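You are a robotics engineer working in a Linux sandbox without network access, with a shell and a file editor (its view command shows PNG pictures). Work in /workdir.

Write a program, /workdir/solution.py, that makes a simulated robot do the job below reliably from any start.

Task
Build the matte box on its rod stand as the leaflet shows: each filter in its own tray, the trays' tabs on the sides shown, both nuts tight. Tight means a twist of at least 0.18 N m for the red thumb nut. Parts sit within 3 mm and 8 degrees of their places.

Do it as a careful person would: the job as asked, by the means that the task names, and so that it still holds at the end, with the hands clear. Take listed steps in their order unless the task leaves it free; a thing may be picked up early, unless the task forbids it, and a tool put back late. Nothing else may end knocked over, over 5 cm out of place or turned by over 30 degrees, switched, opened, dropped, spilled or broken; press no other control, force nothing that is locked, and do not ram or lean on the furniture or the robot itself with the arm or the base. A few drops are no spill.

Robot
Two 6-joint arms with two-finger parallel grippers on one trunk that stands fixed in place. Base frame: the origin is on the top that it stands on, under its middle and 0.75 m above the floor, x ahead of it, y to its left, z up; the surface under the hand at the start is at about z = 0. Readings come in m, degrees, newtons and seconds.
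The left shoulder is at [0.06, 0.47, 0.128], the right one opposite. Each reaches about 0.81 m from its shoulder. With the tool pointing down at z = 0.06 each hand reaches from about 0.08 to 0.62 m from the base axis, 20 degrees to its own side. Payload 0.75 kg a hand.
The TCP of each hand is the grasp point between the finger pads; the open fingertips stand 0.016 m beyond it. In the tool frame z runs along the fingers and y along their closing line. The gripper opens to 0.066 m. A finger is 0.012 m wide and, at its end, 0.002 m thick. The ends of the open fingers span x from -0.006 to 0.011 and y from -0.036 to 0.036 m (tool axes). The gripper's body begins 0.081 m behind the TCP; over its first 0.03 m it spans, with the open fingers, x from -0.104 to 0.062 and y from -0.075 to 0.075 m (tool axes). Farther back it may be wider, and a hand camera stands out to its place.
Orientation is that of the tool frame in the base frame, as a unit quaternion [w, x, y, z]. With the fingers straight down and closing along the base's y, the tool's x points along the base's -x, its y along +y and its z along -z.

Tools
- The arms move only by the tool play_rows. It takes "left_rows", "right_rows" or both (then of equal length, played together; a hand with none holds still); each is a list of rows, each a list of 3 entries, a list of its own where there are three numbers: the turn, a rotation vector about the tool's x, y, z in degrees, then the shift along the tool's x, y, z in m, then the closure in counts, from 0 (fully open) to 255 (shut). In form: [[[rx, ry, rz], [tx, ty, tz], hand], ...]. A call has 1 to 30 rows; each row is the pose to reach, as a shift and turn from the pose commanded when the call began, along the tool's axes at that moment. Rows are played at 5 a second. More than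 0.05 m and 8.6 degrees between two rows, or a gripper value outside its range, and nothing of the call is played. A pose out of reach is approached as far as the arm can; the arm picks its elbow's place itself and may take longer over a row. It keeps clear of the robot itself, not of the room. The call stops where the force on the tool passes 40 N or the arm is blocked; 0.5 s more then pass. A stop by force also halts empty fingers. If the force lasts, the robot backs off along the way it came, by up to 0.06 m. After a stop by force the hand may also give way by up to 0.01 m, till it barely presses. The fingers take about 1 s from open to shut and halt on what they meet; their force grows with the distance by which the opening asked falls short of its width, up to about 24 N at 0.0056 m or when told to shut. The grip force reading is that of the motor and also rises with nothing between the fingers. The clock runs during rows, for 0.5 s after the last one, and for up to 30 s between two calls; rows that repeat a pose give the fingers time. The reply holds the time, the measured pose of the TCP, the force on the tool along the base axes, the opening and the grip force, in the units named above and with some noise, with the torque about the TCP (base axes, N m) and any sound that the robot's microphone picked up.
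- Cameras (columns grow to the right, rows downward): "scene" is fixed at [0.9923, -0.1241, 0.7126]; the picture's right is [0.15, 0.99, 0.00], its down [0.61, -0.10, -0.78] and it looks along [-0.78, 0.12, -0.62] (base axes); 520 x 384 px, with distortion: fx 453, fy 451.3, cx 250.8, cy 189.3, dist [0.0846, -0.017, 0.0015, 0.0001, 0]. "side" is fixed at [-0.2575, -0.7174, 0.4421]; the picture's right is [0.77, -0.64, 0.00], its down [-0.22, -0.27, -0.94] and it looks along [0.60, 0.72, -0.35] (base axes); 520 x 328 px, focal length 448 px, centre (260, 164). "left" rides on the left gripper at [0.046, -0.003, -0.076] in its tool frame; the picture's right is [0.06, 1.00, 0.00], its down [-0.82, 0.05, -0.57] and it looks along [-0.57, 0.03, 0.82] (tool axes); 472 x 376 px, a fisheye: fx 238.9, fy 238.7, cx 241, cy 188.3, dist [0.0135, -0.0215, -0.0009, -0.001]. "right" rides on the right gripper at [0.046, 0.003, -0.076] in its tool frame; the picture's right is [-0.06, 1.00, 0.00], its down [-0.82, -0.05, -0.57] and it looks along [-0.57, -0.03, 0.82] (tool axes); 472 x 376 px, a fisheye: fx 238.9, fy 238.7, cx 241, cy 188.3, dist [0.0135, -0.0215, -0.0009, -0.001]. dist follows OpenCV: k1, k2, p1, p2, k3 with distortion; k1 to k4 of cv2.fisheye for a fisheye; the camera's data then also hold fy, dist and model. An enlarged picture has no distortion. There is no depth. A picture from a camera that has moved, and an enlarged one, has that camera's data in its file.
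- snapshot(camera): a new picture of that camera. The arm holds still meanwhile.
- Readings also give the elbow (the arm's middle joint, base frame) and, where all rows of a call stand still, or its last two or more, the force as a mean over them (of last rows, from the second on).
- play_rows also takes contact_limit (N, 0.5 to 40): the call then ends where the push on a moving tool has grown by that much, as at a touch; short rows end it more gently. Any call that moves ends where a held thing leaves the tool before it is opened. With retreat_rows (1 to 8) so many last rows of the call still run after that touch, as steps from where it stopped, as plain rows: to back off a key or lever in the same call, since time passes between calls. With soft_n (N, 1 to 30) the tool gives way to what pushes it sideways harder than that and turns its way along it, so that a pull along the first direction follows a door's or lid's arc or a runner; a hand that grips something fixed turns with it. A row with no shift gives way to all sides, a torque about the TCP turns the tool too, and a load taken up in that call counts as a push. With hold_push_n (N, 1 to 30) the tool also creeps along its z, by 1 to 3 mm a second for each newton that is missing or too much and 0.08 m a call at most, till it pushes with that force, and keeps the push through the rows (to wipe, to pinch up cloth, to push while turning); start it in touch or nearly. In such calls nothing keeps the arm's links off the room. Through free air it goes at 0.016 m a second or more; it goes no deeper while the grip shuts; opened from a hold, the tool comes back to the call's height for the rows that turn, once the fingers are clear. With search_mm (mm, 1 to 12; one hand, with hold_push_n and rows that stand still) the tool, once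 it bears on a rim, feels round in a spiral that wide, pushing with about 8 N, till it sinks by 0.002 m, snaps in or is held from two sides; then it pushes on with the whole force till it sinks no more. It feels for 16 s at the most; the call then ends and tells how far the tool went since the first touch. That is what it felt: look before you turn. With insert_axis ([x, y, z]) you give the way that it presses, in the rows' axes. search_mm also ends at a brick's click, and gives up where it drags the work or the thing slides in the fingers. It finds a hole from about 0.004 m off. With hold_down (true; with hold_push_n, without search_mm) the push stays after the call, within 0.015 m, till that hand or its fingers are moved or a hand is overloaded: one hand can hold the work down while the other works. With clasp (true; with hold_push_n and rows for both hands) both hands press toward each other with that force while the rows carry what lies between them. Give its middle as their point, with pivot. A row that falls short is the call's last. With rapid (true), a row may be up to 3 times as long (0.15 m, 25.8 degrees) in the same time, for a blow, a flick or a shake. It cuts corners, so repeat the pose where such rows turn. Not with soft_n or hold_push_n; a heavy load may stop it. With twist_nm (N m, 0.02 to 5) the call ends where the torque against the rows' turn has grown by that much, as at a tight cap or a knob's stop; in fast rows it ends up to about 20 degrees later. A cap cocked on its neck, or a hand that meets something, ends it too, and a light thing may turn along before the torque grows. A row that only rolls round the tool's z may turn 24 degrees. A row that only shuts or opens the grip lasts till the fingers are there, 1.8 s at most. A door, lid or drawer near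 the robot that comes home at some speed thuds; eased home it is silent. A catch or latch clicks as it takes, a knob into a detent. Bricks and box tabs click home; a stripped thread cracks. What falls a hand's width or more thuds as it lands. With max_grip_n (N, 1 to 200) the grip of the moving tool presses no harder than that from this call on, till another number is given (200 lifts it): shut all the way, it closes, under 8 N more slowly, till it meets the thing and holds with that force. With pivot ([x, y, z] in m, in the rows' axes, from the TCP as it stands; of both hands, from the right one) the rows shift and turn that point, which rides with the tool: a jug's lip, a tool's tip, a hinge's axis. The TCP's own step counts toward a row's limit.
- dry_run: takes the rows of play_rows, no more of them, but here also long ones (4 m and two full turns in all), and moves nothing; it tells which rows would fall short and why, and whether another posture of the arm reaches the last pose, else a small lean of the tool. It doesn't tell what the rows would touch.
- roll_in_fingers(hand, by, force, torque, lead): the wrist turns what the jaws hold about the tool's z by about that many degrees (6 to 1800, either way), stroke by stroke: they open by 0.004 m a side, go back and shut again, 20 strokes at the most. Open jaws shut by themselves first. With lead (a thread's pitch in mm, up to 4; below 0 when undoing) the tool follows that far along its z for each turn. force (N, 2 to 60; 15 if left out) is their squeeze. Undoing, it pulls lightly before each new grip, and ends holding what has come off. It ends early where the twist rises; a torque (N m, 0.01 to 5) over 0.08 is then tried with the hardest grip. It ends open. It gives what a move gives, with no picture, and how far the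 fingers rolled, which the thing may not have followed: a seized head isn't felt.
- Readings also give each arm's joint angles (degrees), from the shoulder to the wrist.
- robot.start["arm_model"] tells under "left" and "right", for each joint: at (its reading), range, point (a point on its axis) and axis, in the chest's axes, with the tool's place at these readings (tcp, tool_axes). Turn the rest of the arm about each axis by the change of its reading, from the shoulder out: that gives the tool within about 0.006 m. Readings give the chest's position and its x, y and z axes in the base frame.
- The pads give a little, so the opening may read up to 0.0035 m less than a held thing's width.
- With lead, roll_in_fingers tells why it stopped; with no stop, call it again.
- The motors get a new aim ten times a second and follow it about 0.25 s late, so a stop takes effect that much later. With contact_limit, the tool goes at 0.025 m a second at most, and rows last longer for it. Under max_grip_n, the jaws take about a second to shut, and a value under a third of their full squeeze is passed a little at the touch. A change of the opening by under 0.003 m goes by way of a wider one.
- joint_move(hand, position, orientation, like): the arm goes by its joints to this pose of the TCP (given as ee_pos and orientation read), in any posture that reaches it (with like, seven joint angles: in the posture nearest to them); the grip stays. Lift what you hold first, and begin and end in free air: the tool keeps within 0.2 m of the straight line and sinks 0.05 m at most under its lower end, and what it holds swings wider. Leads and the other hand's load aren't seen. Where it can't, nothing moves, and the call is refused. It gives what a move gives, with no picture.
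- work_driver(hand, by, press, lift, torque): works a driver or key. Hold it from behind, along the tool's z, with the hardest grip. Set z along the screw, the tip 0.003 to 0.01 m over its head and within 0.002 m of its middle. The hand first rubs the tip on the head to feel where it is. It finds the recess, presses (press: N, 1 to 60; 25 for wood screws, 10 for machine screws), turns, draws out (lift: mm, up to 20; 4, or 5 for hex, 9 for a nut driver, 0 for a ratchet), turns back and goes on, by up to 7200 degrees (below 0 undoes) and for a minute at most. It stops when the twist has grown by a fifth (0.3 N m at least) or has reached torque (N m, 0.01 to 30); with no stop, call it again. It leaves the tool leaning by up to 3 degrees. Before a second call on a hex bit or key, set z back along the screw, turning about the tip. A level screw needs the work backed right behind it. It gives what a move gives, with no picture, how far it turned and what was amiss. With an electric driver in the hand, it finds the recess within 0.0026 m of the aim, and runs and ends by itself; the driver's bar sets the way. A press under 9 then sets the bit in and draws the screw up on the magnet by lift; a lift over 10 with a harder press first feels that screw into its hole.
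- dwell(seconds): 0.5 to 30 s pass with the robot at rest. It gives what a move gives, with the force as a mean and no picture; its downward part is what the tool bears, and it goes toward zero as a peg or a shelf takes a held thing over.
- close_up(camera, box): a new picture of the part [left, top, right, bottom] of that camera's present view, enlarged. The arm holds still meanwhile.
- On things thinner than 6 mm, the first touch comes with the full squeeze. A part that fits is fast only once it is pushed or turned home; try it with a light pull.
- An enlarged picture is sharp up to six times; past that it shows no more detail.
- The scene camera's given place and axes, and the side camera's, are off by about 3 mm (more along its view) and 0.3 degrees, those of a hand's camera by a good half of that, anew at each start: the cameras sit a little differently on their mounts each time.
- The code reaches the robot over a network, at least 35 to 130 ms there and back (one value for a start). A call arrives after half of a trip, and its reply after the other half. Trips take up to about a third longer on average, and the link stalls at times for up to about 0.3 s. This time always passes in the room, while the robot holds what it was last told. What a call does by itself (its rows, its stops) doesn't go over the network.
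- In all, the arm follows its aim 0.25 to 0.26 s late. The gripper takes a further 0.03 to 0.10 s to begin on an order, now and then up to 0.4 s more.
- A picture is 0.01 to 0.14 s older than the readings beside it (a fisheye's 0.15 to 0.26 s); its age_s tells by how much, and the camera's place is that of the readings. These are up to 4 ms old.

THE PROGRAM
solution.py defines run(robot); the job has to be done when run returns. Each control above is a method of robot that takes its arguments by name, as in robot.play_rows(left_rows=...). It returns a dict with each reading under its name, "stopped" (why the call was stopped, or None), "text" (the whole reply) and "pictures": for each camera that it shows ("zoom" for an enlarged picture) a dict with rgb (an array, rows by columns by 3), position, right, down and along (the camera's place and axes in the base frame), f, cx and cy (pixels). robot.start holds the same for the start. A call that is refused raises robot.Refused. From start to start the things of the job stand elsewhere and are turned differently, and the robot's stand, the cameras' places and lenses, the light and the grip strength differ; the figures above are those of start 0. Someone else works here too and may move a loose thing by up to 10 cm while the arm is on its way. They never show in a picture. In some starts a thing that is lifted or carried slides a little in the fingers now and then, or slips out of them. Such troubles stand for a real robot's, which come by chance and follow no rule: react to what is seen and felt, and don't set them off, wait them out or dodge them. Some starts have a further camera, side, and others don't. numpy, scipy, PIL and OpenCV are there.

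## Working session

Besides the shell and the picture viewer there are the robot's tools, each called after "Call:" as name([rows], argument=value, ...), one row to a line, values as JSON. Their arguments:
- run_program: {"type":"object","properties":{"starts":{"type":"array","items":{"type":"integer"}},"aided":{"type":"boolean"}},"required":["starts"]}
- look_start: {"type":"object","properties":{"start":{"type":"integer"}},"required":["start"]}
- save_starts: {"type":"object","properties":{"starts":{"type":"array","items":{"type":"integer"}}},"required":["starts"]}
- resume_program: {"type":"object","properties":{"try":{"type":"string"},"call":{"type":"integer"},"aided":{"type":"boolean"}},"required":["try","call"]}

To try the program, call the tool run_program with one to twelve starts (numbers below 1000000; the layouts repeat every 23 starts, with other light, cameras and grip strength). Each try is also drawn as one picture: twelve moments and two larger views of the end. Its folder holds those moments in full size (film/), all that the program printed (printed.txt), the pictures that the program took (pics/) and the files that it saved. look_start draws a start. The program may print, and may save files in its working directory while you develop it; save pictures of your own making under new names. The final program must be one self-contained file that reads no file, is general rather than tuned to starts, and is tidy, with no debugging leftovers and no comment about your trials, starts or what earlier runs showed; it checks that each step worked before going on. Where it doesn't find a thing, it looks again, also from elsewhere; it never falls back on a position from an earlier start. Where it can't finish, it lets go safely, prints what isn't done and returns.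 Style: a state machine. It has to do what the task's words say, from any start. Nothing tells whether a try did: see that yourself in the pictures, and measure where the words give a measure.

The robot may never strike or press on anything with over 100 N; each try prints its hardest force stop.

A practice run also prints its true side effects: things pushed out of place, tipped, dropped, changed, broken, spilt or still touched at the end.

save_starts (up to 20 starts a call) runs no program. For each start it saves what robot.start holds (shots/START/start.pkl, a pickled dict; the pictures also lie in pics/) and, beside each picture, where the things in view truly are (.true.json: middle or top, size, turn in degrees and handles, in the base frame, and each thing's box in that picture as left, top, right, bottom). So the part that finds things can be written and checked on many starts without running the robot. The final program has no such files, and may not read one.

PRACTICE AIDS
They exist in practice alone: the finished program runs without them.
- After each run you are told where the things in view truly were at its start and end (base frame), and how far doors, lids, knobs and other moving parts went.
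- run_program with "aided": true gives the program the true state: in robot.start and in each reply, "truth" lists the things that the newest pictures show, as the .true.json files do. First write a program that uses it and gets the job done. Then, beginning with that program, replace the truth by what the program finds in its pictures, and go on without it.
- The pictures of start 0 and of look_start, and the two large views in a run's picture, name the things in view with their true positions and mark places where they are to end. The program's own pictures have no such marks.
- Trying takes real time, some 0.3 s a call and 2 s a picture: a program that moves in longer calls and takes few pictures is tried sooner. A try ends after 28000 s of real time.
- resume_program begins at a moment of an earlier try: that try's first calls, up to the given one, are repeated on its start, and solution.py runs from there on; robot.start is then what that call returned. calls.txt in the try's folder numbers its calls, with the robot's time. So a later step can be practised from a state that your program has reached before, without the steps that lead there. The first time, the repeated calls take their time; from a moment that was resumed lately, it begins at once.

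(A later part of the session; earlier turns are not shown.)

```bash
cd /workdir; cat > tab.py <<'E'
import json,glob,sys
from collections import defaultdict
T=defaultdict(list)
for i in range(25):
    seen={}
    for f in glob.glob(f'shots/{i}/pics/*.true.json'):
        for t in json.load(open(f))['things']:
            seen[(t['name'],tuple(t['centre']))]=t
    for (n,c),t in sorted(seen.items()):
        T[n].append((i,t))
for n,l in T.items():
    print(n)
    for i,t in l: print('  ',i,t['centre'],t['size'],t['yaw'],t['tilt'],t['foot_top_z'],{k:v for k,v in t.items() if k not in('name','centre','size','yaw','tilt','foot_top_z','box')} or '')
E
python3 tab.py
```

```text
blue filter tray
   0 [0.256, 0.08, 0.076] [0.01, 0.134, 0.13] -90.0 0 [0.011, 0.141] 
   1 [0.256, 0.08, 0.076] [0.01, 0.134, 0.13] -90.0 0 [0.011, 0.141] 
   2 [0.306, 0.03, 0.076] [0.01, 0.134, 0.13] -90.0 0 [0.011, 0.141] 
   3 [0.206, 0.13, 0.076] [0.01, 0.134, 0.13] -90.0 0 [0.011, 0.141] 
   4 [0.306, 0.03, 0.076] [0.01, 0.134, 0.13] -90.0 0 [0.011, 0.141] 
   5 [0.206, 0.08, 0.076] [0.01, 0.134, 0.13] -90.0 0 [0.011, 0.141] 
   6 [0.256, 0.08, 0.076] [0.01, 0.134, 0.13] -90.0 0 [0.011, 0.141] 
   7 [0.206, 0.13, 0.076] [0.01, 0.134, 0.13] -90.0 0 [0.011, 0.141] 
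   8 [0.306, 0.03, 0.076] [0.01, 0.134, 0.13] -90.0 0 [0.011, 0.141] 
   9 [0.306, 0.03, 0.076] [0.01, 0.134, 0.13] -90.0 0 [0.011, 0.141] 
   10 [0.256, 0.08, 0.076] [0.01, 0.134, 0.13] -90.0 0 [0.011, 0.141] 
   11 [0.256, 0.08, 0.076] [0.01, 0.134, 0.13] -90.0 0 [0.011, 0.141] 
   12 [0.206, 0.08, 0.076] [0.01, 0.134, 0.13] -90.0 0 [0.011, 0.141] 
   13 [0.256, 0.08, 0.076] [0.01, 0.134, 0.13] -90.0 0 [0.011, 0.141] 
   14 [0.306, 0.03, 0.076] [0.01, 0.134, 0.13] -90.0 0 [0.011, 0.141] 
   15 [0.256, 0.08, 0.076] [0.01, 0.134, 0.13] -90.0 0 [0.011, 0.141] 
   16 [0.306, 0.08, 0.076] [0.01, 0.134, 0.13] -90.0 0 [0.011, 0.141] 
   17 [0.256, 0.08, 0.076] [0.01, 0.134, 0.13] -90.0 0 [0.011, 0.141] 
   18 [0.256, 0.08, 0.076] [0.01, 0.134, 0.13] -90.0 0 [0.011, 0.141] 
   19 [0.256, 0.08, 0.076] [0.01, 0.134, 0.13] -90.0 0 [0.011, 0.141] 
   20 [0.206, 0.08, 0.076] [0.01, 0.134, 0.13] -90.0 0 [0.011, 0.141] 
   21 [0.256, 0.08, 0.076] [0.01, 0.134, 0.13] -90.0 0 [0.011, 0.141] 
   22 [0.206, 0.08, 0.076] [0.01, 0.134, 0.13] -90.0 0 [0.011, 0.141] 
   23 [0.256, 0.08, 0.076] [0.01, 0.134, 0.13] -90.0 0 [0.011, 0.141] 
   24 [0.256, 0.08, 0.076] [0.01, 0.134, 0.13] -90.0 0 [0.011, 0.141] 
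filter housing
   0 [0.484, 0.279, 0.064] [0.098, 0.124, 0.106] -92.0 0 [0.011, 0.117] 
   1 [0.431, 0.291, 0.062] [0.098, 0.124, 0.106] 137.0 7 [0.0, 0.124] 
   2 [0.456, 0.271, 0.059] [0.098, 0.124, 0.106] -81.0 6 [0.0, 0.118] 
   3 [0.429, 0.28, 0.064] [0.098, 0.124, 0.106] -80.0 0 [0.011, 0.117] 
   4 [0.458, 0.196, 0.064] [0.098, 0.124, 0.106] 72.0 0 [0.011, 0.117] 
   5 [0.381, 0.252, 0.064] [0.098, 0.124, 0.106] 124.0 0 [0.011, 0.117] 
   6 [0.446, 0.27, 0.064] [0.098, 0.124, 0.106] -13.0 0 [0.011, 0.117] 
   7 [0.338, 0.185, 0.064] [0.098, 0.124, 0.106] 0.0 0 [0.011, 0.117] 
   8 [0.488, 0.173, 0.064] [0.098, 0.124, 0.106] 108.0 0 [0.011, 0.117] 
   9 [0.484, 0.214, 0.064] [0.098, 0.124, 0.106] -29.0 0 [0.011, 0.117] 
   10 [0.378, 0.267, 0.064] [0.098, 0.124, 0.106] -83.0 0 [0.011, 0.117] 
   11 [0.432, 0.232, 0.064] [0.098, 0.124, 0.106] -170.0 0 [0.011, 0.117] 
   12 [0.447, 0.235, 0.064] [0.098, 0.124, 0.106] -62.0 0 [0.011, 0.117] 
   13 [0.423, 0.247, 0.064] [0.098, 0.124, 0.106] 73.0 0 [0.011, 0.117] 
   14 [0.482, 0.25, 0.061] [0.098, 0.124, 0.106] -157.0 7 [-0.002, 0.123] 
   15 [0.491, 0.268, 0.064] [0.098, 0.124, 0.106] -178.0 0 [0.011, 0.117] 
   16 [0.473, 0.276, 0.064] [0.098, 0.124, 0.106] -131.0 0 [0.011, 0.117] 
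   17 [0.387, 0.274, 0.064] [0.098, 0.124, 0.106] -17.0 0 [0.011, 0.117] 
   18 [0.48, 0.272, 0.064] [0.098, 0.124, 0.106] -99.0 0 [0.011, 0.117] 
   19 [0.411, 0.268, 0.065] [0.098, 0.124, 0.106] 119.0 10 [0.0, 0.13] 
   20 [0.429, 0.25, 0.064] [0.098, 0.124, 0.106] 144.0 0 [0.011, 0.117] 
   21 [0.453, 0.247, 0.064] [0.098, 0.124, 0.106] 62.0 0 [0.011, 0.117] 
   22 [0.479, 0.234, 0.064] [0.098, 0.124, 0.106] 166.0 0 [0.011, 0.117] 
   23 [0.484, 0.279, 0.064] [0.098, 0.124, 0.106] -92.0 0 [0.011, 0.117] 
   24 [0.431, 0.291, 0.062] [0.098, 0.124, 0.106] 137.0 7 [0.0, 0.124] 
grey square filter
   0 [0.245, 0.242, 0.061] [0.004, 0.1, 0.1] -90.0 0 [0.011, 0.111] 
   1 [0.245, 0.242, 0.061] [0.004, 0.1, 0.1] -90.0 0 [0.011, 0.111] 
   2 [0.295, 0.192, 0.061] [0.004, 0.1, 0.1] -90.0 0 [0.011, 0.111] 
   3 [0.195, 0.292, 0.061] [0.004, 0.1, 0.1] -90.0 0 [0.011, 0.111] 
   4 [0.295, 0.192, 0.061] [0.004, 0.1, 0.1] -90.0 0 [0.011, 0.111] 
   5 [0.195, 0.242, 0.061] [0.004, 0.1, 0.1] -90.0 0 [0.011, 0.111] 
   6 [0.245, 0.242, 0.061] [0.004, 0.1, 0.1] -90.0 0 [0.011, 0.111] 
   7 [0.195, 0.292, 0.061] [0.004, 0.1, 0.1] -90.0 0 [0.011, 0.111] 
   8 [0.295, 0.192, 0.061] [0.004, 0.1, 0.1] -90.0 0 [0.011, 0.111] 
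   9 [0.295, 0.192, 0.061] [0.004, 0.1, 0.1] -90.0 0 [0.011, 0.111] 
   10 [0.245, 0.242, 0.061] [0.004, 0.1, 0.1] -90.0 0 [0.011, 0.111] 
   11 [0.245, 0.242, 0.061] [0.004, 0.1, 0.1] -90.0 0 [0.011, 0.111] 
   12 [0.195, 0.242, 0.061] [0.004, 0.1, 0.1] -90.0 0 [0.011, 0.111] 
   13 [0.245, 0.242, 0.061] [0.004, 0.1, 0.1] -90.0 0 [0.011, 0.111] 
   14 [0.295, 0.192, 0.061] [0.004, 0.1, 0.1] -90.0 0 [0.011, 0.111] 
   15 [0.245, 0.242, 0.061] [0.004, 0.1, 0.1] -90.0 0 [0.011, 0.111] 
   16 [0.295, 0.242, 0.061] [0.004, 0.1, 0.1] -90.0 0 [0.011, 0.111] 
   17 [0.245, 0.242, 0.061] [0.004, 0.1, 0.1] -90.0 0 [0.011, 0.111] 
   18 [0.245, 0.242, 0.061] [0.004, 0.1, 0.1] -90.0 0 [0.011, 0.111] 
   19 [0.245, 0.242, 0.061] [0.004, 0.1, 0.1] -90.0 0 [0.011, 0.111] 
   20 [0.195, 0.242, 0.061] [0.004, 0.1, 0.1] -90.0 0 [0.011, 0.111] 
   21 [0.245, 0.242, 0.061] [0.004, 0.1, 0.1] -90.0 0 [0.011, 0.111] 
   22 [0.195, 0.242, 0.061] [0.004, 0.1, 0.1] -90.0 0 [0.011, 0.111] 
   23 [0.245, 0.242, 0.061] [0.004, 0.1, 0.1] -90.0 0 [0.011, 0.111] 
   24 [0.245, 0.242, 0.061] [0.004, 0.1, 0.1] -90.0 0 [0.011, 0.111] 
lens hood
   0 [0.156, -0.339, 0.072] [0.064, 0.156, 0.122] -105.0 0 [0.011, 0.133] 
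   1 [0.183, -0.308, 0.072] [0.064, 0.156, 0.122] 167.0 0 [0.011, 0.133] 
   2 [0.155, -0.272, 0.069] [0.064, 0.156, 0.122] -126.0 5 [0.0, 0.137] 
   3 [0.074, -0.238, 0.067] [0.064, 0.156, 0.122] 33.0 9 [-0.001, 0.135] 
   4 [0.185, -0.35, 0.071] [0.064, 0.156, 0.122] -116.0 7 [0.0, 0.142] 
   5 [0.142, -0.347, 0.072] [0.064, 0.156, 0.122] -104.0 0 [0.011, 0.133] 
   6 [0.201, -0.318, 0.072] [0.064, 0.156, 0.122] 109.0 0 [0.011, 0.133] 
   7 [0.16, -0.246, 0.072] [0.064, 0.156, 0.122] 48.0 0 [0.011, 0.133] 
   8 [0.215, -0.399, 0.072] [0.064, 0.156, 0.122] 53.0 0 [0.011, 0.133] 
   9 [0.228, -0.294, 0.072] [0.064, 0.156, 0.122] 87.0 0 [0.011, 0.133] 
   10 [0.21, -0.297, 0.072] [0.064, 0.156, 0.122] -112.0 0 [0.011, 0.133] 
   11 [0.172, -0.317, 0.072] [0.064, 0.156, 0.122] 40.0 0 [0.011, 0.133] 
   12 [0.293, -0.254, 0.072] [0.064, 0.156, 0.122] 92.0 0 [0.011, 0.133] 
   13 [0.156, -0.313, 0.072] [0.064, 0.156, 0.122] -158.0 0 [0.011, 0.133] 
   14 [0.275, -0.426, 0.072] [0.064, 0.156, 0.122] 109.0 0 [0.011, 0.133] 
   15 [0.167, -0.327, 0.072] [0.064, 0.156, 0.122] 10.0 0 [0.011, 0.133] 
   16 [0.264, -0.363, 0.072] [0.064, 0.156, 0.122] -156.0 0 [0.011, 0.133] 
   17 [0.275, -0.351, 0.072] [0.064, 0.156, 0.122] -2.0 0 [0.011, 0.133] 
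   18 [0.185, -0.24, 0.072] [0.064, 0.156, 0.122] 3.0 0 [0.011, 0.133] 
   19 [0.126, -0.237, 0.07] [0.064, 0.156, 0.122] -53.0 9 [-0.003, 0.143] 
   20 [0.125, -0.312, 0.072] [0.064, 0.156, 0.122] -94.0 0 [0.011, 0.133] 
   21 [0.173, -0.287, 0.072] [0.064, 0.156, 0.122] -7.0 0 [0.011, 0.133] 
   22 [0.24, -0.387, 0.072] [0.064, 0.156, 0.122] 0.0 0 [0.011, 0.133] 
   23 [0.156, -0.339, 0.072] [0.064, 0.156, 0.122] -105.0 0 [0.011, 0.133] 
   24 [0.183, -0.308, 0.072] [0.064, 0.156, 0.122] 167.0 0 [0.011, 0.133] 
matte box kit board
   0 [0.405, -0.07, 0.024] [0.68, 0.52, 0.048] -90.0 0 [0.0, 0.048] 
   1 [0.405, -0.07, 0.024] [0.68, 0.52, 0.048] -90.0 0 [0.0, 0.048] 
   2 [0.455, -0.12, 0.024] [0.68, 0.52, 0.048] -90.0 0 [0.0, 0.048] 
   3 [0.355, -0.02, 0.024] [0.68, 0.52, 0.048] -90.0 0 [0.0, 0.048] 
   4 [0.455, -0.12, 0.024] [0.68, 0.52, 0.048] -90.0 0 [0.0, 0.048] 
   5 [0.355, -0.07, 0.024] [0.68, 0.52, 0.048] -90.0 0 [0.0, 0.048] 
   6 [0.405, -0.07, 0.024] [0.68, 0.52, 0.048] -90.0 0 [0.0, 0.048] 
   7 [0.355, -0.02, 0.024] [0.68, 0.52, 0.048] -90.0 0 [0.0, 0.048] 
   8 [0.455, -0.12, 0.024] [0.68, 0.52, 0.048] -90.0 0 [0.0, 0.048] 
   9 [0.455, -0.12, 0.024] [0.68, 0.52, 0.048] -90.0 0 [0.0, 0.048] 
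   10 [0.405, -0.07, 0.024] [0.68, 0.52, 0.048] -90.0 0 [0.0, 0.048] 
   11 [0.405, -0.07, 0.024] [0.68, 0.52, 0.048] -90.0 0 [0.0, 0.048] 
   12 [0.355, -0.07, 0.024] [0.68, 0.52, 0.048] -90.0 0 [0.0, 0.048] 
   13 [0.405, -0.07, 0.024] [0.68, 0.52, 0.048] -90.0 0 [0.0, 0.048] 
   14 [0.455, -0.12, 0.024] [0.68, 0.52, 0.048] -90.0 0 [0.0, 0.048] 
   15 [0.405, -0.07, 0.024] [0.68, 0.52, 0.048] -90.0 0 [0.0, 0.048] 
   16 [0.455, -0.07, 0.024] [0.68, 0.52, 0.048] -90.0 0 [0.0, 0.048] 
   17 [0.405, -0.07, 0.024] [0.68, 0.52, 0.048] -90.0 0 [0.0, 0.048] 
   18 [0.405, -0.07, 0.024] [0.68, 0.52, 0.048] -90.0 0 [0.0, 0.048] 
   19 [0.405, -0.07, 0.024] [0.68, 0.52, 0.048] -90.0 0 [0.0, 0.048] 
   20 [0.355, -0.07, 0.024] [0.68, 0.52, 0.048] -90.0 0 [0.0, 0.048] 
   21 [0.405, -0.07, 0.024] [0.68, 0.52, 0.048] -90.0 0 [0.0, 0.048] 
   22 [0.355, -0.07, 0.024] [0.68, 0.52, 0.048] -90.0 0 [0.0, 0.048] 
   23 [0.405, -0.07, 0.024] [0.68, 0.52, 0.048] -90.0 0 [0.0, 0.048] 
   24 [0.405, -0.07, 0.024] [0.68, 0.52, 0.048] -90.0 0 [0.0, 0.048] 
matte box leaflet
   0 [0.566, -0.07, 0.144] [0.42, 0.193, 0.265] -90.0 0 [0.011, 0.276] 
   1 [0.566, -0.07, 0.144] [0.42, 0.193, 0.265] -90.0 0 [0.011, 0.276] 
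   2 [0.616, -0.12, 0.144] [0.42, 0.193, 0.265] -90.0 0 [0.011, 0.276] 
   3 [0.516, -0.02, 0.144] [0.42, 0.193, 0.265] -90.0 0 [0.011, 0.276] 
   4 [0.616, -0.12, 0.144] [0.42, 0.193, 0.265] -90.0 0 [0.011, 0.276] 
   5 [0.516, -0.07, 0.144] [0.42, 0.193, 0.265] -90.0 0 [0.011, 0.276] 
   6 [0.566, -0.07, 0.144] [0.42, 0.193, 0.265] -90.0 0 [0.011, 0.276] 
   7 [0.516, -0.02, 0.144] [0.42, 0.193, 0.265] -90.0 0 [0.011, 0.276] 
   8 [0.616, -0.12, 0.144] [0.42, 0.193, 0.265] -90.0 0 [0.011, 0.276] 
   9 [0.616, -0.12, 0.144] [0.42, 0.193, 0.265] -90.0 0 [0.011, 0.276] 
   10 [0.566, -0.07, 0.144] [0.42, 0.193, 0.265] -90.0 0 [0.011, 0.276] 
   11 [0.566, -0.07, 0.144] [0.42, 0.193, 0.265] -90.0 0 [0.011, 0.276] 
   12 [0.516, -0.07, 0.144] [0.42, 0.193, 0.265] -90.0 0 [0.011, 0.276] 
   13 [0.566, -0.07, 0.144] [0.42, 0.193, 0.265] -90.0 0 [0.011, 0.276] 
   14 [0.616, -0.12, 0.144] [0.42, 0.193, 0.265] -90.0 0 [0.011, 0.276] 
   15 [0.566, -0.07, 0.144] [0.42, 0.193, 0.265] -90.0 0 [0.011, 0.276] 
   16 [0.616, -0.07, 0.144] [0.42, 0.193, 0.265] -90.0 0 [0.011, 0.276] 
   17 [0.566, -0.07, 0.144] [0.42, 0.193, 0.265] -90.0 0 [0.011, 0.276] 
   18 [0.566, -0.07, 0.144] [0.42, 0.193, 0.265] -90.0 0 [0.011, 0.276] 
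   19 [0.566, -0.07, 0.144] [0.42, 0.193, 0.265] -90.0 0 [0.011, 0.276] 
   20 [0.516, -0.07, 0.144] [0.42, 0.193, 0.265] -90.0 0 [0.011, 0.276] 
   21 [0.566, -0.07, 0.144] [0.42, 0.193, 0.265] -90.0 0 [0.011, 0.276] 
   22 [0.516, -0.07, 0.144] [0.42, 0.193, 0.265] -90.0 0 [0.011, 0.276] 
   23 [0.566, -0.07, 0.144] [0.42, 0.193, 0.265] -90.0 0 [0.011, 0.276] 
   24 [0.566, -0.07, 0.144] [0.42, 0.193, 0.265] -90.0 0 [0.011, 0.276] 
orange square filter
   0 [0.245, 0.192, 0.061] [0.004, 0.1, 0.1] -90.0 0 [0.011, 0.111] 
   1 [0.245, 0.192, 0.061] [0.004, 0.1, 0.1] -90.0 0 [0.011, 0.111] 
   2 [0.295, 0.142, 0.061] [0.004, 0.1, 0.1] -90.0 0 [0.011, 0.111] 
   3 [0.195, 0.242, 0.061] [0.004, 0.1, 0.1] -90.0 0 [0.011, 0.111] 
   4 [0.295, 0.142, 0.061] [0.004, 0.1, 0.1] -90.0 0 [0.011, 0.111] 
   5 [0.195, 0.192, 0.061] [0.004, 0.1, 0.1] -90.0 0 [0.011, 0.111] 
   6 [0.245, 0.192, 0.061] [0.004, 0.1, 0.1] -90.0 0 [0.011, 0.111] 
   7 [0.195, 0.242, 0.061] [0.004, 0.1, 0.1] -90.0 0 [0.011, 0.111] 
   8 [0.295, 0.142, 0.061] [0.004, 0.1, 0.1] -90.0 0 [0.011, 0.111] 
   9 [0.295, 0.142, 0.061] [0.004, 0.1, 0.1] -90.0 0 [0.011, 0.111] 
   10 [0.245, 0.192, 0.061] [0.004, 0.1, 0.1] -90.0 0 [0.011, 0.111] 
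   11 [0.245, 0.192, 0.061] [0.004, 0.1, 0.1] -90.0 0 [0.011, 0.111] 
   12 [0.195, 0.192, 0.061] [0.004, 0.1, 0.1] -90.0 0 [0.011, 0.111] 
   13 [0.245, 0.192, 0.061] [0.004, 0.1, 0.1] -90.0 0 [0.011, 0.111] 
   14 [0.295, 0.142, 0.061] [0.004, 0.1, 0.1] -90.0 0 [0.011, 0.111] 
   15 [0.245, 0.192, 0.061] [0.004, 0.1, 0.1] -90.0 0 [0.011, 0.111] 
   16 [0.295, 0.192, 0.061] [0.004, 0.1, 0.1] -90.0 0 [0.011, 0.111] 
   17 [0.245, 0.192, 0.061] [0.004, 0.1, 0.1] -90.0 0 [0.011, 0.111] 
   18 [0.245, 0.192, 0.061] [0.004, 0.1, 0.1] -90.0 0 [0.011, 0.111] 
   19 [0.245, 0.192, 0.061] [0.004, 0.1, 0.1] -90.0 0 [0.011, 0.111] 
   20 [0.195, 0.192, 0.061] [0.004, 0.1, 0.1] -90.0 0 [0.011, 0.111] 
   21 [0.245, 0.192, 0.061] [0.004, 0.1, 0.1] -90.0 0 [0.011, 0.111] 
   22 [0.195, 0.192, 0.061] [0.004, 0.1, 0.1] -90.0 0 [0.011, 0.111] 
   23 [0.245, 0.192, 0.061] [0.004, 0.1, 0.1] -90.0 0 [0.011, 0.111] 
   24 [0.245, 0.192, 0.061] [0.004, 0.1, 0.1] -90.0 0 [0.011, 0.111] 
red thumb nut
   0 [0.169, -0.033, 0.018] [0.026, 0.026, 0.014] 107.0 0 [0.011, 0.025] 
   0 [0.385, -0.092, 0.018] [0.026, 0.026, 0.014] -67.0 0 [0.011, 0.025] 
   1 [0.38, -0.103, 0.018] [0.026, 0.026, 0.014] -100.0 0 [0.011, 0.025] 
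   1 [0.383, -0.019, 0.018] [0.026, 0.026, 0.014] -116.0 0 [0.011, 0.025] 
   2 [0.236, -0.377, 0.018] [0.026, 0.026, 0.014] -173.0 0 [0.011, 0.025] 
   2 [0.439, -0.108, 0.018] [0.026, 0.026, 0.014] 33.0 0 [0.011, 0.025] 
   3 [0.161, -0.023, 0.018] [0.026, 0.026, 0.014] -130.0 0 [0.011, 0.025] 
   3 [0.216, -0.173, 0.018] [0.026, 0.026, 0.014] 95.0 0 [0.011, 0.025] 
   4 [0.262, -0.005, 0.018] [0.026, 0.026, 0.014] -18.0 0 [0.011, 0.025] 
   4 [0.427, -0.071, 0.018] [0.026, 0.026, 0.014] -71.0 0 [0.011, 0.025] 
   5 [0.351, -0.092, 0.018] [0.026, 0.026, 0.014] -146.0 0 [0.011, 0.025] 
   5 [0.386, 0.038, 0.018] [0.026, 0.026, 0.014] 134.0 0 [0.011, 0.025] 
   6 [0.129, -0.167, 0.007] [0.026, 0.026, 0.014] 12.0 0 [0.0, 0.014] 
   6 [0.288, -0.215, 0.018] [0.026, 0.026, 0.014] 142.0 0 [0.011, 0.025] 
   7 [0.329, 0.013, 0.018] [0.026, 0.026, 0.014] -67.0 0 [0.011, 0.025] 
   7 [0.377, -0.185, 0.018] [0.026, 0.026, 0.014] -165.0 0 [0.011, 0.025] 
   8 [0.183, -0.277, 0.01] [0.026, 0.026, 0.014] -50.0 19 [-0.003, 0.023] 
   8 [0.25, -0.26, 0.018] [0.026, 0.026, 0.014] -171.0 0 [0.011, 0.025] 
   9 [0.463, -0.3, 0.018] [0.026, 0.026, 0.014] -116.0 0 [0.011, 0.025] 
   9 [0.489, 0.033, 0.018] [0.026, 0.026, 0.014] 165.0 0 [0.011, 0.025] 
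   10 [0.198, -0.01, 0.018] [0.026, 0.026, 0.014] -109.0 0 [0.011, 0.025] 
   10 [0.392, -0.08, 0.018] [0.026, 0.026, 0.014] 39.0 0 [0.011, 0.025] 
   11 [0.135, -0.103, 0.013] [0.026, 0.026, 0.014] 78.0 90 [-0.001, 0.027] 
   11 [0.354, -0.253, 0.018] [0.026, 0.026, 0.014] 34.0 0 [0.011, 0.025] 
   12 [0.101, -0.169, 0.018] [0.026, 0.026, 0.014] 121.0 0 [0.011, 0.025] 
   12 [0.328, -0.067, 0.018] [0.026, 0.026, 0.014] 42.0 0 [0.011, 0.025] 
   13 [0.388, 0.129, 0.018] [0.026, 0.026, 0.014] -16.0 0 [0.011, 0.025] 
   13 [0.427, 0.075, 0.018] [0.026, 0.026, 0.014] 160.0 0 [0.011, 0.025] 
   14 [0.177, -0.243, 0.013] [0.026, 0.026, 0.014] -88.0 90 [-0.003, 0.029] 
   14 [0.331, -0.266, 0.018] [0.026, 0.026, 0.014] 18.0 0 [0.011, 0.025] 
   15 [0.231, -0.215, 0.018] [0.026, 0.026, 0.014] -109.0 0 [0.011, 0.025] 
   15 [0.241, -0.286, 0.018] [0.026, 0.026, 0.014] 83.0 0 [0.011, 0.025] 
   16 [0.418, 0.168, 0.018] [0.026, 0.026, 0.014] -166.0 0 [0.011, 0.025] 
   16 [0.451, -0.087, 0.018] [0.026, 0.026, 0.014] 113.0 0 [0.011, 0.025] 
   17 [0.129, -0.262, 0.007] [0.026, 0.026, 0.014] 149.0 0 [0.0, 0.014] 
   17 [0.207, -0.129, 0.018] [0.026, 0.026, 0.014] 119.0 0 [0.011, 0.025] 
   18 [0.37, 0.137, 0.018] [0.026, 0.026, 0.014] 97.0 0 [0.011, 0.025] 
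   18 [0.439, -0.186, 0.018] [0.026, 0.026, 0.014] 19.0 0 [0.011, 0.025] 
   19 [0.202, -0.004, 0.018] [0.026, 0.026, 0.014] 24.0 0 [0.011, 0.025] 
   19 [0.286, -0.349, 0.018] [0.026, 0.026, 0.014] 8.0 0 [0.011, 0.025] 
   20 [0.356, 0.058, 0.018] [0.026, 0.026, 0.014] -12.0 0 [0.011, 0.025] 
   20 [0.378, -0.161, 0.018] [0.026, 0.026, 0.014] 143.0 0 [0.011, 0.025] 
   21 [0.403, -0.04, 0.018] [0.026, 0.026, 0.014] -30.0 0 [0.011, 0.025] 
   21 [0.425, -0.152, 0.018] [0.026, 0.026, 0.014] 34.0 0 [0.011, 0.025] 
   22 [0.106, -0.321, 0.018] [0.026, 0.026, 0.014] -68.0 0 [0.011, 0.025] 
   22 [0.264, 0.28, 0.012] [0.026, 0.026, 0.014] 23.0 45 [-0.005, 0.029] 
   23 [0.169, -0.033, 0.018] [0.026, 0.026, 0.014] 107.0 0 [0.011, 0.025] 
   23 [0.385, -0.092, 0.018] [0.026, 0.026, 0.014] -67.0 0 [0.011, 0.025] 
   24 [0.38, -0.103, 0.018] [0.026, 0.026, 0.014] -100.0 0 [0.011, 0.025] 
   24 [0.383, -0.019, 0.018] [0.026, 0.026, 0.014] -116.0 0 [0.011, 0.025] 
rod stand
   0 [0.295, -0.075, 0.042] [0.21, 0.1, 0.061] -90.0 0 [0.011, 0.072] 
   1 [0.295, -0.075, 0.042] [0.21, 0.1, 0.061] -90.0 0 [0.011, 0.072] 
   2 [0.345, -0.125, 0.042] [0.21, 0.1, 0.061] -90.0 0 [0.011, 0.072] 
   3 [0.245, -0.025, 0.042] [0.21, 0.1, 0.061] -90.0 0 [0.011, 0.072] 
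   4 [0.345, -0.125, 0.042] [0.21, 0.1, 0.061] -90.0 0 [0.011, 0.072] 
   5 [0.245, -0.075, 0.042] [0.21, 0.1, 0.061] -90.0 0 [0.011, 0.072] 
   6 [0.295, -0.075, 0.042] [0.21, 0.1, 0.061] -90.0 0 [0.011, 0.072] 
   7 [0.245, -0.025, 0.042] [0.21, 0.1, 0.061] -90.0 0 [0.011, 0.072] 
   8 [0.345, -0.125, 0.042] [0.21, 0.1, 0.061] -90.0 0 [0.011, 0.072] 
   9 [0.345, -0.125, 0.042] [0.21, 0.1, 0.061] -90.0 0 [0.011, 0.072] 
   10 [0.295, -0.075, 0.042] [0.21, 0.1, 0.061] -90.0 0 [0.011, 0.072] 
   11 [0.295, -0.075, 0.042] [0.21, 0.1, 0.061] -90.0 0 [0.011, 0.072] 
   12 [0.245, -0.075, 0.042] [0.21, 0.1, 0.061] -90.0 0 [0.011, 0.072] 
   13 [0.295, -0.075, 0.042] [0.21, 0.1, 0.061] -90.0 0 [0.011, 0.072] 
   14 [0.345, -0.125, 0.042] [0.21, 0.1, 0.061] -90.0 0 [0.011, 0.072] 
   15 [0.295, -0.075, 0.042] [0.21, 0.1, 0.061] -90.0 0 [0.011, 0.072] 
   16 [0.345, -0.075, 0.042] [0.21, 0.1, 0.061] -90.0 0 [0.011, 0.072] 
   17 [0.295, -0.075, 0.042] [0.21, 0.1, 0.061] -90.0 0 [0.011, 0.072] 
   18 [0.295, -0.075, 0.042] [0.21, 0.1, 0.061] -90.0 0 [0.011, 0.072] 
   19 [0.295, -0.075, 0.042] [0.21, 0.1, 0.061] -90.0 0 [0.011, 0.072] 
   20 [0.245, -0.075, 0.042] [0.21, 0.1, 0.061] -90.0 0 [0.011, 0.072] 
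   21 [0.295, -0.075, 0.042] [0.21, 0.1, 0.061] -90.0 0 [0.011, 0.072] 
   22 [0.245, -0.075, 0.042] [0.21, 0.1, 0.061] -90.0 0 [0.011, 0.072] 
   23 [0.295, -0.075, 0.042] [0.21, 0.1, 0.061] -90.0 0 [0.011, 0.072] 
   24 [0.295, -0.075, 0.042] [0.21, 0.1, 0.061] -90.0 0 [0.011, 0.072] 
top flag
   0 [0.415, -0.342, 0.035] [0.09, 0.15, 0.048] -90.0 0 [0.011, 0.059] 
   1 [0.44, -0.404, 0.027] [0.09, 0.15, 0.048] 72.0 22 [-0.024, 0.078] 
   2 [0.366, -0.38, 0.018] [0.09, 0.15, 0.048] -48.0 27 [-0.031, 0.067] 
   3 [0.346, -0.391, 0.009] [0.09, 0.15, 0.048] -114.0 36 [-0.037, 0.055] 
   4 [0.465, -0.392, 0.035] [0.09, 0.15, 0.048] -90.0 0 [0.011, 0.059] 
   5 [0.365, -0.342, 0.035] [0.09, 0.15, 0.048] -90.0 0 [0.011, 0.059] 
   6 [0.397, -0.274, 0.019] [0.09, 0.15, 0.048] -175.0 26 [-0.03, 0.067] 
   7 [0.318, -0.294, 0.035] [0.09, 0.15, 0.048] -4.0 2 [0.008, 0.062] 
   8 [0.457, -0.475, 0.009] [0.09, 0.15, 0.048] -89.0 36 [-0.037, 0.055] 
   9 [0.271, -0.445, 0.012] [0.09, 0.15, 0.048] -70.0 34 [-0.038, 0.061] 
   10 [0.422, -0.44, 0.012] [0.09, 0.15, 0.048] -30.0 33 [-0.039, 0.062] 
   11 [0.462, -0.429, 0.009] [0.09, 0.15, 0.048] -74.0 36 [-0.037, 0.055] 
   12 [0.224, -0.397, 0.008] [0.09, 0.15, 0.048] 88.0 23 [-0.031, 0.048] 
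   13 [0.375, -0.422, 0.021] [0.09, 0.15, 0.048] 23.0 24 [-0.037, 0.078] 
   14 [0.465, -0.392, 0.035] [0.09, 0.15, 0.048] -90.0 0 [0.011, 0.059] 
   15 [0.371, -0.317, 0.028] [0.09, 0.15, 0.048] -12.0 24 [-0.03, 0.085] 
   16 [0.502, -0.409, 0.024] [0.09, 0.15, 0.048] 156.0 26 [-0.036, 0.083] 
   17 [0.415, -0.342, 0.035] [0.09, 0.15, 0.048] -90.0 0 [0.011, 0.059] 
   18 [0.415, -0.342, 0.035] [0.09, 0.15, 0.048] -90.0 0 [0.011, 0.059] 
   19 [0.41, -0.426, 0.022] [0.09, 0.15, 0.048] 63.0 24 [-0.035, 0.079] 
   20 [0.406, -0.394, 0.028] [0.09, 0.15, 0.048] 111.0 7 [-0.001, 0.058] 
   21 [0.383, -0.405, 0.025] [0.09, 0.15, 0.048] 33.0 25 [-0.033, 0.082] 
   22 [0.365, -0.342, 0.035] [0.09, 0.15, 0.048] -90.0 0 [0.011, 0.059] 
   23 [0.415, -0.342, 0.035] [0.09, 0.15, 0.048] -90.0 0 [0.011, 0.059] 
   24 [0.44, -0.403, 0.027] [0.09, 0.15, 0.048] 72.0 22 [-0.024, 0.078] 
yellow filter tray
   0 [0.234, 0.138, 0.076] [0.01, 0.134, 0.13] 90.0 0 [0.011, 0.141] 
   1 [0.234, 0.138, 0.076] [0.01, 0.134, 0.13] 90.0 0 [0.011, 0.141] 
   2 [0.284, 0.088, 0.076] [0.01, 0.134, 0.13] 90.0 0 [0.011, 0.141] 
   3 [0.184, 0.188, 0.076] [0.01, 0.134, 0.13] 90.0 0 [0.011, 0.141] 
   4 [0.284, 0.088, 0.076] [0.01, 0.134, 0.13] 90.0 0 [0.011, 0.141] 
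   5 [0.184, 0.138, 0.076] [0.01, 0.134, 0.13] 90.0 0 [0.011, 0.141] 
   6 [0.234, 0.138, 0.076] [0.01, 0.134, 0.13] 90.0 0 [0.011, 0.141] 
   7 [0.184, 0.188, 0.076] [0.01, 0.134, 0.13] 90.0 0 [0.011, 0.141] 
   8 [0.284, 0.088, 0.076] [0.01, 0.134, 0.13] 90.0 0 [0.011, 0.141] 
   9 [0.284, 0.088, 0.076] [0.01, 0.134, 0.13] 90.0 0 [0.011, 0.141] 
   10 [0.234, 0.138, 0.076] [0.01, 0.134, 0.13] 90.0 0 [0.011, 0.141] 
   11 [0.234, 0.138, 0.076] [0.01, 0.134, 0.13] 90.0 0 [0.011, 0.141] 
   12 [0.184, 0.138, 0.076] [0.01, 0.134, 0.13] 90.0 0 [0.011, 0.141] 
   13 [0.234, 0.138, 0.076] [0.01, 0.134, 0.13] 90.0 0 [0.011, 0.141] 
   14 [0.284, 0.088, 0.076] [0.01, 0.134, 0.13] 90.0 0 [0.011, 0.141] 
   15 [0.234, 0.138, 0.076] [0.01, 0.134, 0.13] 90.0 0 [0.011, 0.141] 
   16 [0.284, 0.138, 0.076] [0.01, 0.134, 0.13] 90.0 0 [0.011, 0.141] 
   17 [0.234, 0.138, 0.076] [0.01, 0.134, 0.13] 90.0 0 [0.011, 0.141] 
   18 [0.234, 0.138, 0.076] [0.01, 0.134, 0.13] 90.0 0 [0.011, 0.141] 
   19 [0.234, 0.138, 0.076] [0.01, 0.134, 0.13] 90.0 0 [0.011, 0.141] 
   20 [0.184, 0.138, 0.076] [0.01, 0.134, 0.13] 90.0 0 [0.011, 0.141] 
   21 [0.234, 0.138, 0.076] [0.01, 0.134, 0.13] 90.0 0 [0.011, 0.141] 
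   22 [0.184, 0.138, 0.076] [0.01, 0.134, 0.13] 90.0 0 [0.011, 0.141] 
   23 [0.234, 0.138, 0.076] [0.01, 0.134, 0.13] 90.0 0 [0.011, 0.141] 
   24 [0.234, 0.138, 0.076] [0.01, 0.134, 0.13] 90.0 0 [0.011, 0.141] 
```

```bash
cd /workdir; cat > solution.py <<'E'
import numpy as np, pickle
from scipy.spatial.transform import Rotation as Rot
def q2R(q): return Rot.from_quat([q[1],q[2],q[3],q[0]]).as_matrix()
def R2q(R):
    q=Rot.from_matrix(R).as_quat(); return [float(q[3]),float(q[0]),float(q[1]),float(q[2])]
DOWN=np.diag([-1.,1,-1])
def run(robot):
    s=robot.start
    print([k for k in dir(robot) if not k.startswith('_')])
    cmd={h:(np.array(s[h+'_ee_pos']),q2R(s[h+'_orientation'])) for h in('left','right')}
    def move(h,p,R,g=0):
        p0,R0=cmd[h]
        rv=Rot.from_matrix(R0.T@R).as_rotvec(degrees=True); t=R0.T@(np.array(p)-p0)
        n=int(max(np.linalg.norm(rv)/6,np.linalg.norm(t)/0.03,1))+1
        rows=[[list(map(float,rv*k/n)),list(map(float,t*k/n)),g] for k in range(1,n+1)]
        rows+= [rows[-1]]*2
        r=robot.play_rows(**{h+'_rows':rows})
        cmd[h]=(np.array(p),R)
        print('cmd',p,R2q(R)); print(r['text']); print(list(r.keys()), list(r['pictures'].keys()))
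        return r
    R=Rot.from_euler('y',-35,degrees=True).as_matrix()@DOWN
    move('right',[0.36,-0.07,0.27],R)
    r=robot.snapshot(camera='right'); print(r['text'])
    for box in ([90,20,240,140],[230,20,380,140],[90,120,240,240],[230,120,380,240]):
        r=robot.close_up(camera='right',box=box); print(r['text']); print({k:(v if k!='rgb' else v.shape) for k,v in r['pictures']['zoom'].items()})
E
```

```text
(no output)
```

Call:
run_program(starts=[0], aided=true)

```text
start 0: the program ran to its end; ended at 3 s after 6 calls; force stops 0; side effects: none; picture: runs/003_start0/film.png
truly, at the start (base frame, m): filter housing middle [0.484, 0.279, 0.064], turned -92.0 degrees; blue filter tray middle [0.256, 0.08, 0.076], turned -90.0 degrees; yellow filter tray middle [0.234, 0.138, 0.076], turned 90.0 degrees; grey square filter middle [0.245, 0.242, 0.061], turned -90.0 degrees; orange square filter middle [0.245, 0.192, 0.061], turned -90.0 degrees; lens hood middle [0.156, -0.339, 0.072], turned -105.0 degrees; top flag middle [0.415, -0.342, 0.035], turned -90.0 degrees; red thumb nut middle [0.385, -0.092, 0.018], turned -67.0 degrees; red thumb nut middle [0.169, -0.033, 0.018], turned 107.0 degrees; rod stand middle [0.295, -0.075, 0.042], turned -90.0 degrees; matte box kit board middle [0.405, -0.07, 0.024], turned -90.0 degrees; matte box leaflet middle [0.566, -0.07, 0.144], turned -90.0 degrees
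truly, at the end (base frame, m): filter housing middle [0.484, 0.279, 0.064], turned -92.0 degrees; blue filter tray middle [0.256, 0.08, 0.076], turned -90.0 degrees; yellow filter tray middle [0.234, 0.138, 0.076], turned 90.0 degrees; grey square filter middle [0.245, 0.242, 0.061], turned -90.0 degrees; orange square filter middle [0.245, 0.192, 0.061], turned -90.0 degrees; lens hood middle [0.156, -0.339, 0.072], turned -105.0 degrees; top flag middle [0.415, -0.342, 0.035], turned -90.0 degrees; red thumb nut middle [0.385, -0.092, 0.018], turned -67.0 degrees; red thumb nut middle [0.169, -0.033, 0.018], turned 107.0 degrees; rod stand middle [0.295, -0.075, 0.042], turned -90.0 degrees; matte box leaflet middle [0.566, -0.07, 0.144], turned -90.0 degrees; matte box kit board middle [0.405, -0.07, 0.024], turned -90.0 degrees
: [0.3046, 0.18, 0.2607]
left_orientation: [-0.006, 0.002, 1.0, 0.008]
left_ft_force: [2.4, -2.4, 2.2]
left_mean force: [2.34, -2.78, 2.33]
left_wrist_torque: [0.12, 0.04, 0.01]
left_width: 0.0659
left_grip_force: 0.1
left_joint angles: [49.8, 5.1, 0.0, 77.5, 0.0, 98.6, 49.5]
left_elbow: [0.1151, 0.4041, 0.4219]
right_ee_pos: [0.3611, -0.0691, 0.2645]
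right_orientation: [0.297, 0.0, 0.955, -0.008]
right_ft_force: [3.9, 7.1, 1.9]
right_mean force: [5.05, 9.41, 3.51]
right_wrist_torque: [-0.03, 0.08, 0.04]
right_width: 0.0659
right_grip_force: 0.1
right_joint angles: [65.1, 17.5, 0.0, 66.2, -31.6, 82.3, 65.4]
right_elbow: [0.1219, -0.3372, 0.3961]
right joints allow a turn about the tool's z of: [110.0, -240.0]
chest position: [0.0001, 0.0001, 0.1279]
chest axes: [[1.0, 0.0, 0.0], [0.0, 1.0, 0.0], [0.0, 0.0, 1.0]]
['stopped', 'text', 'time', 'left_ee_pos', 'left_orientation', 'left_ft_force', 'left_mean force', 'left_wrist_torque', 'left_width', 'left_grip_force', 'left_joint angles', 'left_elbow', 'right_ee_pos', 'right_orientation', 'right_ft_force', 'right_mean force', 'right_wrist_torque', 'right_width', 'right_grip_force', 'right_joint angles', 'right_elbow', "right joints allow a turn about the tool's z of", 'chest position', 'chest axes', 'truth', 'pictures'] []
taken
2.11 times; it has an f, cx and cy of its own
{'position': array([ 0.2801, -0.0652,  0.3017]), 'right': array([0.0535, 0.9984, 0.0203]), 'down': array([ 0.3468, -0.0376,  0.9372]), 'along': array([ 0.9364, -0.0431, -0.3482]), 'f': 504.3, 'cx': 474.0, 'cy': 551.9, 'age_s': 0.229, 'rgb': (472, 472, 3)}
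2.22 times; it has an f, cx and cy of its own
{'position': array([ 0.2801, -0.0652,  0.3017]), 'right': array([0.0535, 0.9984, 0.0203]), 'down': array([ 0.3468, -0.0376,  0.9372]), 'along': array([ 0.9364, -0.0431, -0.3482]), 'f': 530.6, 'cx': 29.4, 'cy': 558.3, 'age_s': 0.232, 'rgb': (472, 472, 3)}
2.63 times; it has an f, cx and cy of its own
{'position': array([ 0.2801, -0.0652,  0.3017]), 'right': array([0.0535, 0.9984, 0.0203]), 'down': array([ 0.3468, -0.0377,  0.9372]), 'along': array([ 0.9364, -0.0431, -0.3482]), 'f': 627.9, 'cx': 474.6, 'cy': 263.1, 'age_s': 0.259, 'rgb': (472, 472, 3)}
2.72 times; it has an f, cx and cy of its own
{'position': array([ 0.2801, -0.0652,  0.3017]), 'right': array([0.0535, 0.9984, 0.0203]), 'down': array([ 0.3468, -0.0377,  0.9372]), 'along': array([ 0.9364, -0.0431, -0.3482]), 'f': 650.2, 'cx': 30.7, 'cy': 263.4, 'age_s': 0.239, 'rgb': (472, 472, 3)}
```

```bash
cd /workdir; ls -R runs/003_start0; cat runs/003_start0/calls.txt; head -c 1500 runs/003_start0/printed.txt; cat > mont.py <<'E'
import sys
from PIL import Image, ImageDraw
import os
def mont(files,out,cols=None,scale=1,label=True):
    ims=[Image.open(f).convert('RGB') for f in files]
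    ims=[i.resize((int(i.width*scale),int(i.height*scale)),Image.LANCZOS) for i in ims]
    cols=cols or min(3,len(ims))
    W=max(i.width for i in ims);H=max(i.height for i in ims)
    rows=(len(ims)+cols-1)//cols
    o=Image.new('RGB',(W*cols,H*rows))
    for k,i in enumerate(ims):
        if label: ImageDraw.Draw(i).text((2,2),'/'.join(files[k].split('/')[-3:]).replace('/pics',''),fill=(255,255,0))
        o.paste(i,((k%cols)*W,(k//cols)*H))
    o.save(out)
if __name__=='__main__':
    mont(sys.argv[4:],sys.argv[1],int(sys.argv[2]),float(sys.argv[3]))
E
python3 mont.py view/a.png 3 1 runs/003_start0/pics/00[1-9]*.png
```

```text
runs/003_start0:
calls.txt
film
film.png
pics
printed.txt
solution.py

runs/003_start0/film:
00_0s.png
01_0s.png
02_0s.png
03_0s.png
04_0s.png
05_0s.png
06_3s.png
07_3s.png
08_3s.png
09_3s.png
10_3s.png
11_3s.png

runs/003_start0/pics:
000_left.json
000_left.png
000_right.json
000_right.png
000_scene.json
000_scene.png
000_side.json
000_side.png
002_right.json
002_right.png
003_zoom.json
003_zoom.png
004_zoom.json
004_zoom.png
005_zoom.json
005_zoom.png
006_zoom.json
006_zoom.png
1 2.2 s play_rows
2 2.2 s snapshot
3 2.3 s close_up
4 2.4 s close_up
5 2.4 s close_up
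6 2.5 s close_up
['Refused', 'start']
cmd [0.36, -0.07, 0.27] [0.3007057995042731, 0.0, 0.9537169507482269, 0.0]
time: 2.2
left_ee_pos: [0.3046, 0.18, 0.2607]
left_orientation: [-0.006, 0.002, 1.0, 0.008]
left_ft_force: [2.4, -2.4, 2.2]
left_mean force: [2.34, -2.78, 2.33]
left_wrist_torque: [0.12, 0.04, 0.01]
left_width: 0.0659
left_grip_force: 0.1
left_joint angles: [49.8, 5.1, 0.0, 77.5, 0.0, 98.6, 49.5]
left_elbow: [0.1151, 0.4041, 0.4219]
right_ee_pos: [0.3611, -0.0691, 0.2645]
right_orientation: [0.297, 0.0, 0.955, -0.008]
right_ft_force: [3.9, 7.1, 1.9]
right_mean force: [5.05, 9.41, 3.51]
right_wrist_torque: [-0.03, 0.08, 0.04]
right_width: 0.0659
right_grip_force: 0.1
right_joint angles: [65.1, 17.5, 0.0, 66.2, -31.6, 82.3, 65.4]
right_elbow: [0.1219, -0.3372, 0.3961]
right joints allow a turn about the tool's z of: [110.0, -240.0]
chest position: [0.0001, 0.0001, 0.1279]
chest axes: [[1.0, 0.0, 0.0], [0.0, 1.0, 0.0], [0.0, 0.0, 1.0]]
['stopped', 'text', 'time', 'left_ee_pos', 'left_orientation', 'left_ft_force', 'left_mean force', 'left_wrist_torque', 'left_width', 'left_grip_force', 'left_joint angles', 'left_elbow', 'right_ee_pos', 'right_orientation', 'right_ft_force', 'right_mean force', 'right_wrist_torque', 'right_width', 'right_grip_force', 'right_joint angles', 'right_elbow', "right joints allow a turn about the tool's z of", 'chest position', 'chest axes', 'truth', 'pictures'] []
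taken
2.11 times; it has an f, cx and cy of its own
{'position': array([ 0.2801, -0.0652,  0.30
```

View /workdir/view/a.png

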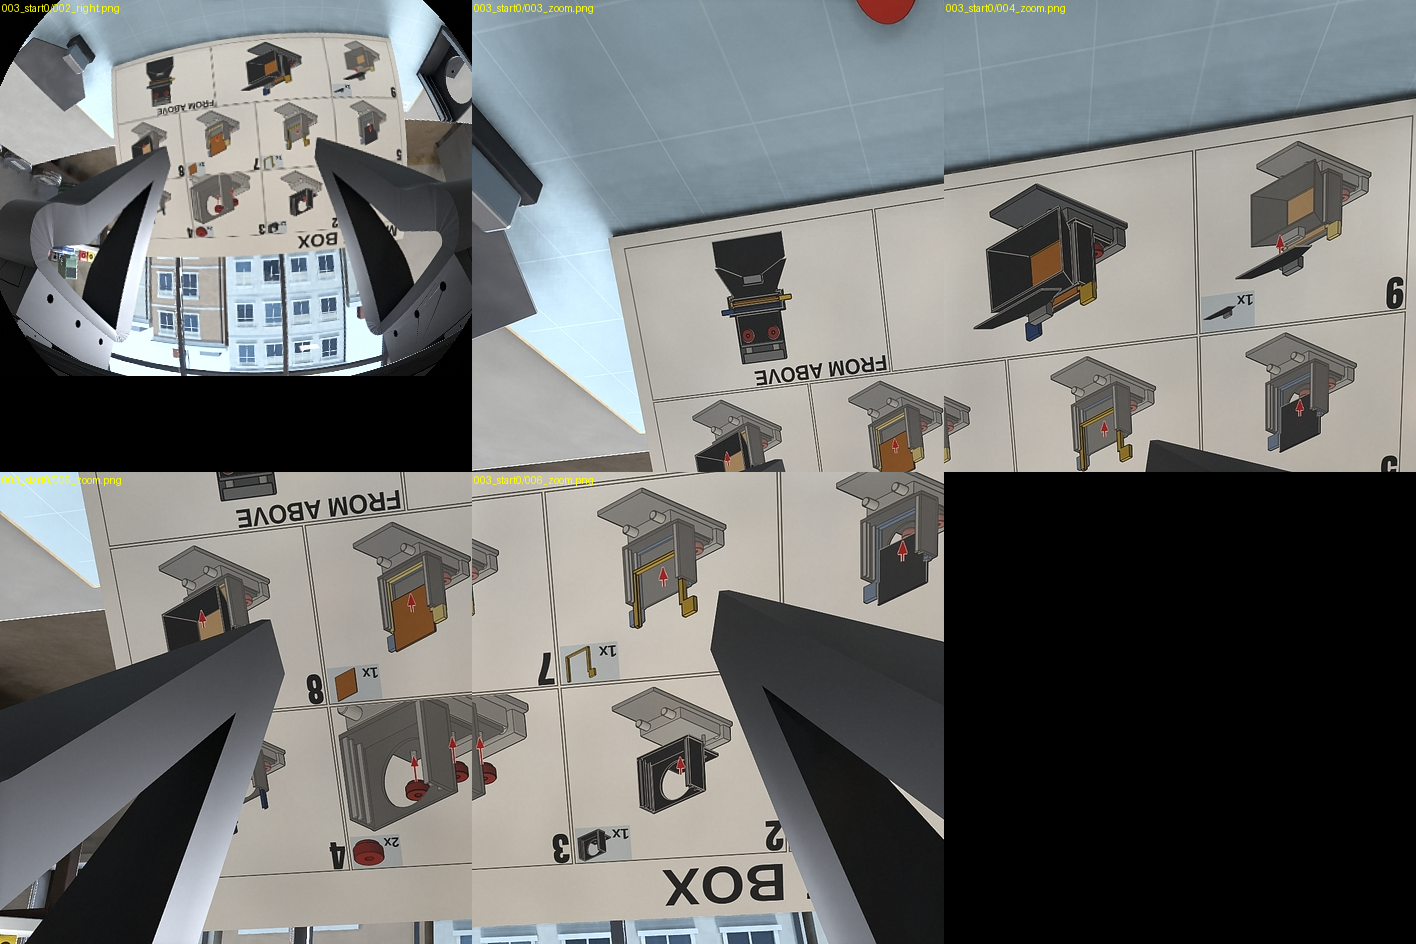

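```bash
cd /workdir; python3 - <<'E'
s=open('solution.py').read()
i=s.index("    R=Rot.from_euler('y'")
s=s[:i]+'''    import cv2
    def proj(c,P):
        d=np.array(P)-c['position']; v=np.array([d@c['right'],d@c['down'],d@c['along']])
        r=np.hypot(v[0],v[1]); th=np.arctan2(r,v[2]); k=c['dist']
        td=th*(1+k[0]*th**2+k[1]*th**4+k[2]*th**6+k[3]*th**8)
        return np.array([c['cx']+c['f']*td*v[0]/r,c['cy']+c['fy']*td*v[1]/r])
    R=Rot.from_euler('y',-62,degrees=True).as_matrix()@DOWN
    move('left',[0.25,0.28,0.3],DOWN)
    move('right',[0.38,-0.07,0.29],R)
    r=robot.snapshot(camera='right'); c=r['pictures']['right']
    for (x,z) in ((0.565,0.205),(0.525,0.13),(0.49,0.05)):
        for y in (0.10,0.015,-0.07,-0.155,-0.24):
            u=proj(c,[x,y,z]); 
            b=[int(u[0]-44),int(u[1]-44),int(u[0]+44),int(u[1]+44)]
            b=[max(0,b[0]),max(0,b[1]),b[2],b[3]]
            try: r=robot.close_up(camera='right',box=b); print(b,r['text'])
            except robot.Refused as e: print(e)
'''
open('solution.py','w').write(s)
E
```

```text
(no output)
```

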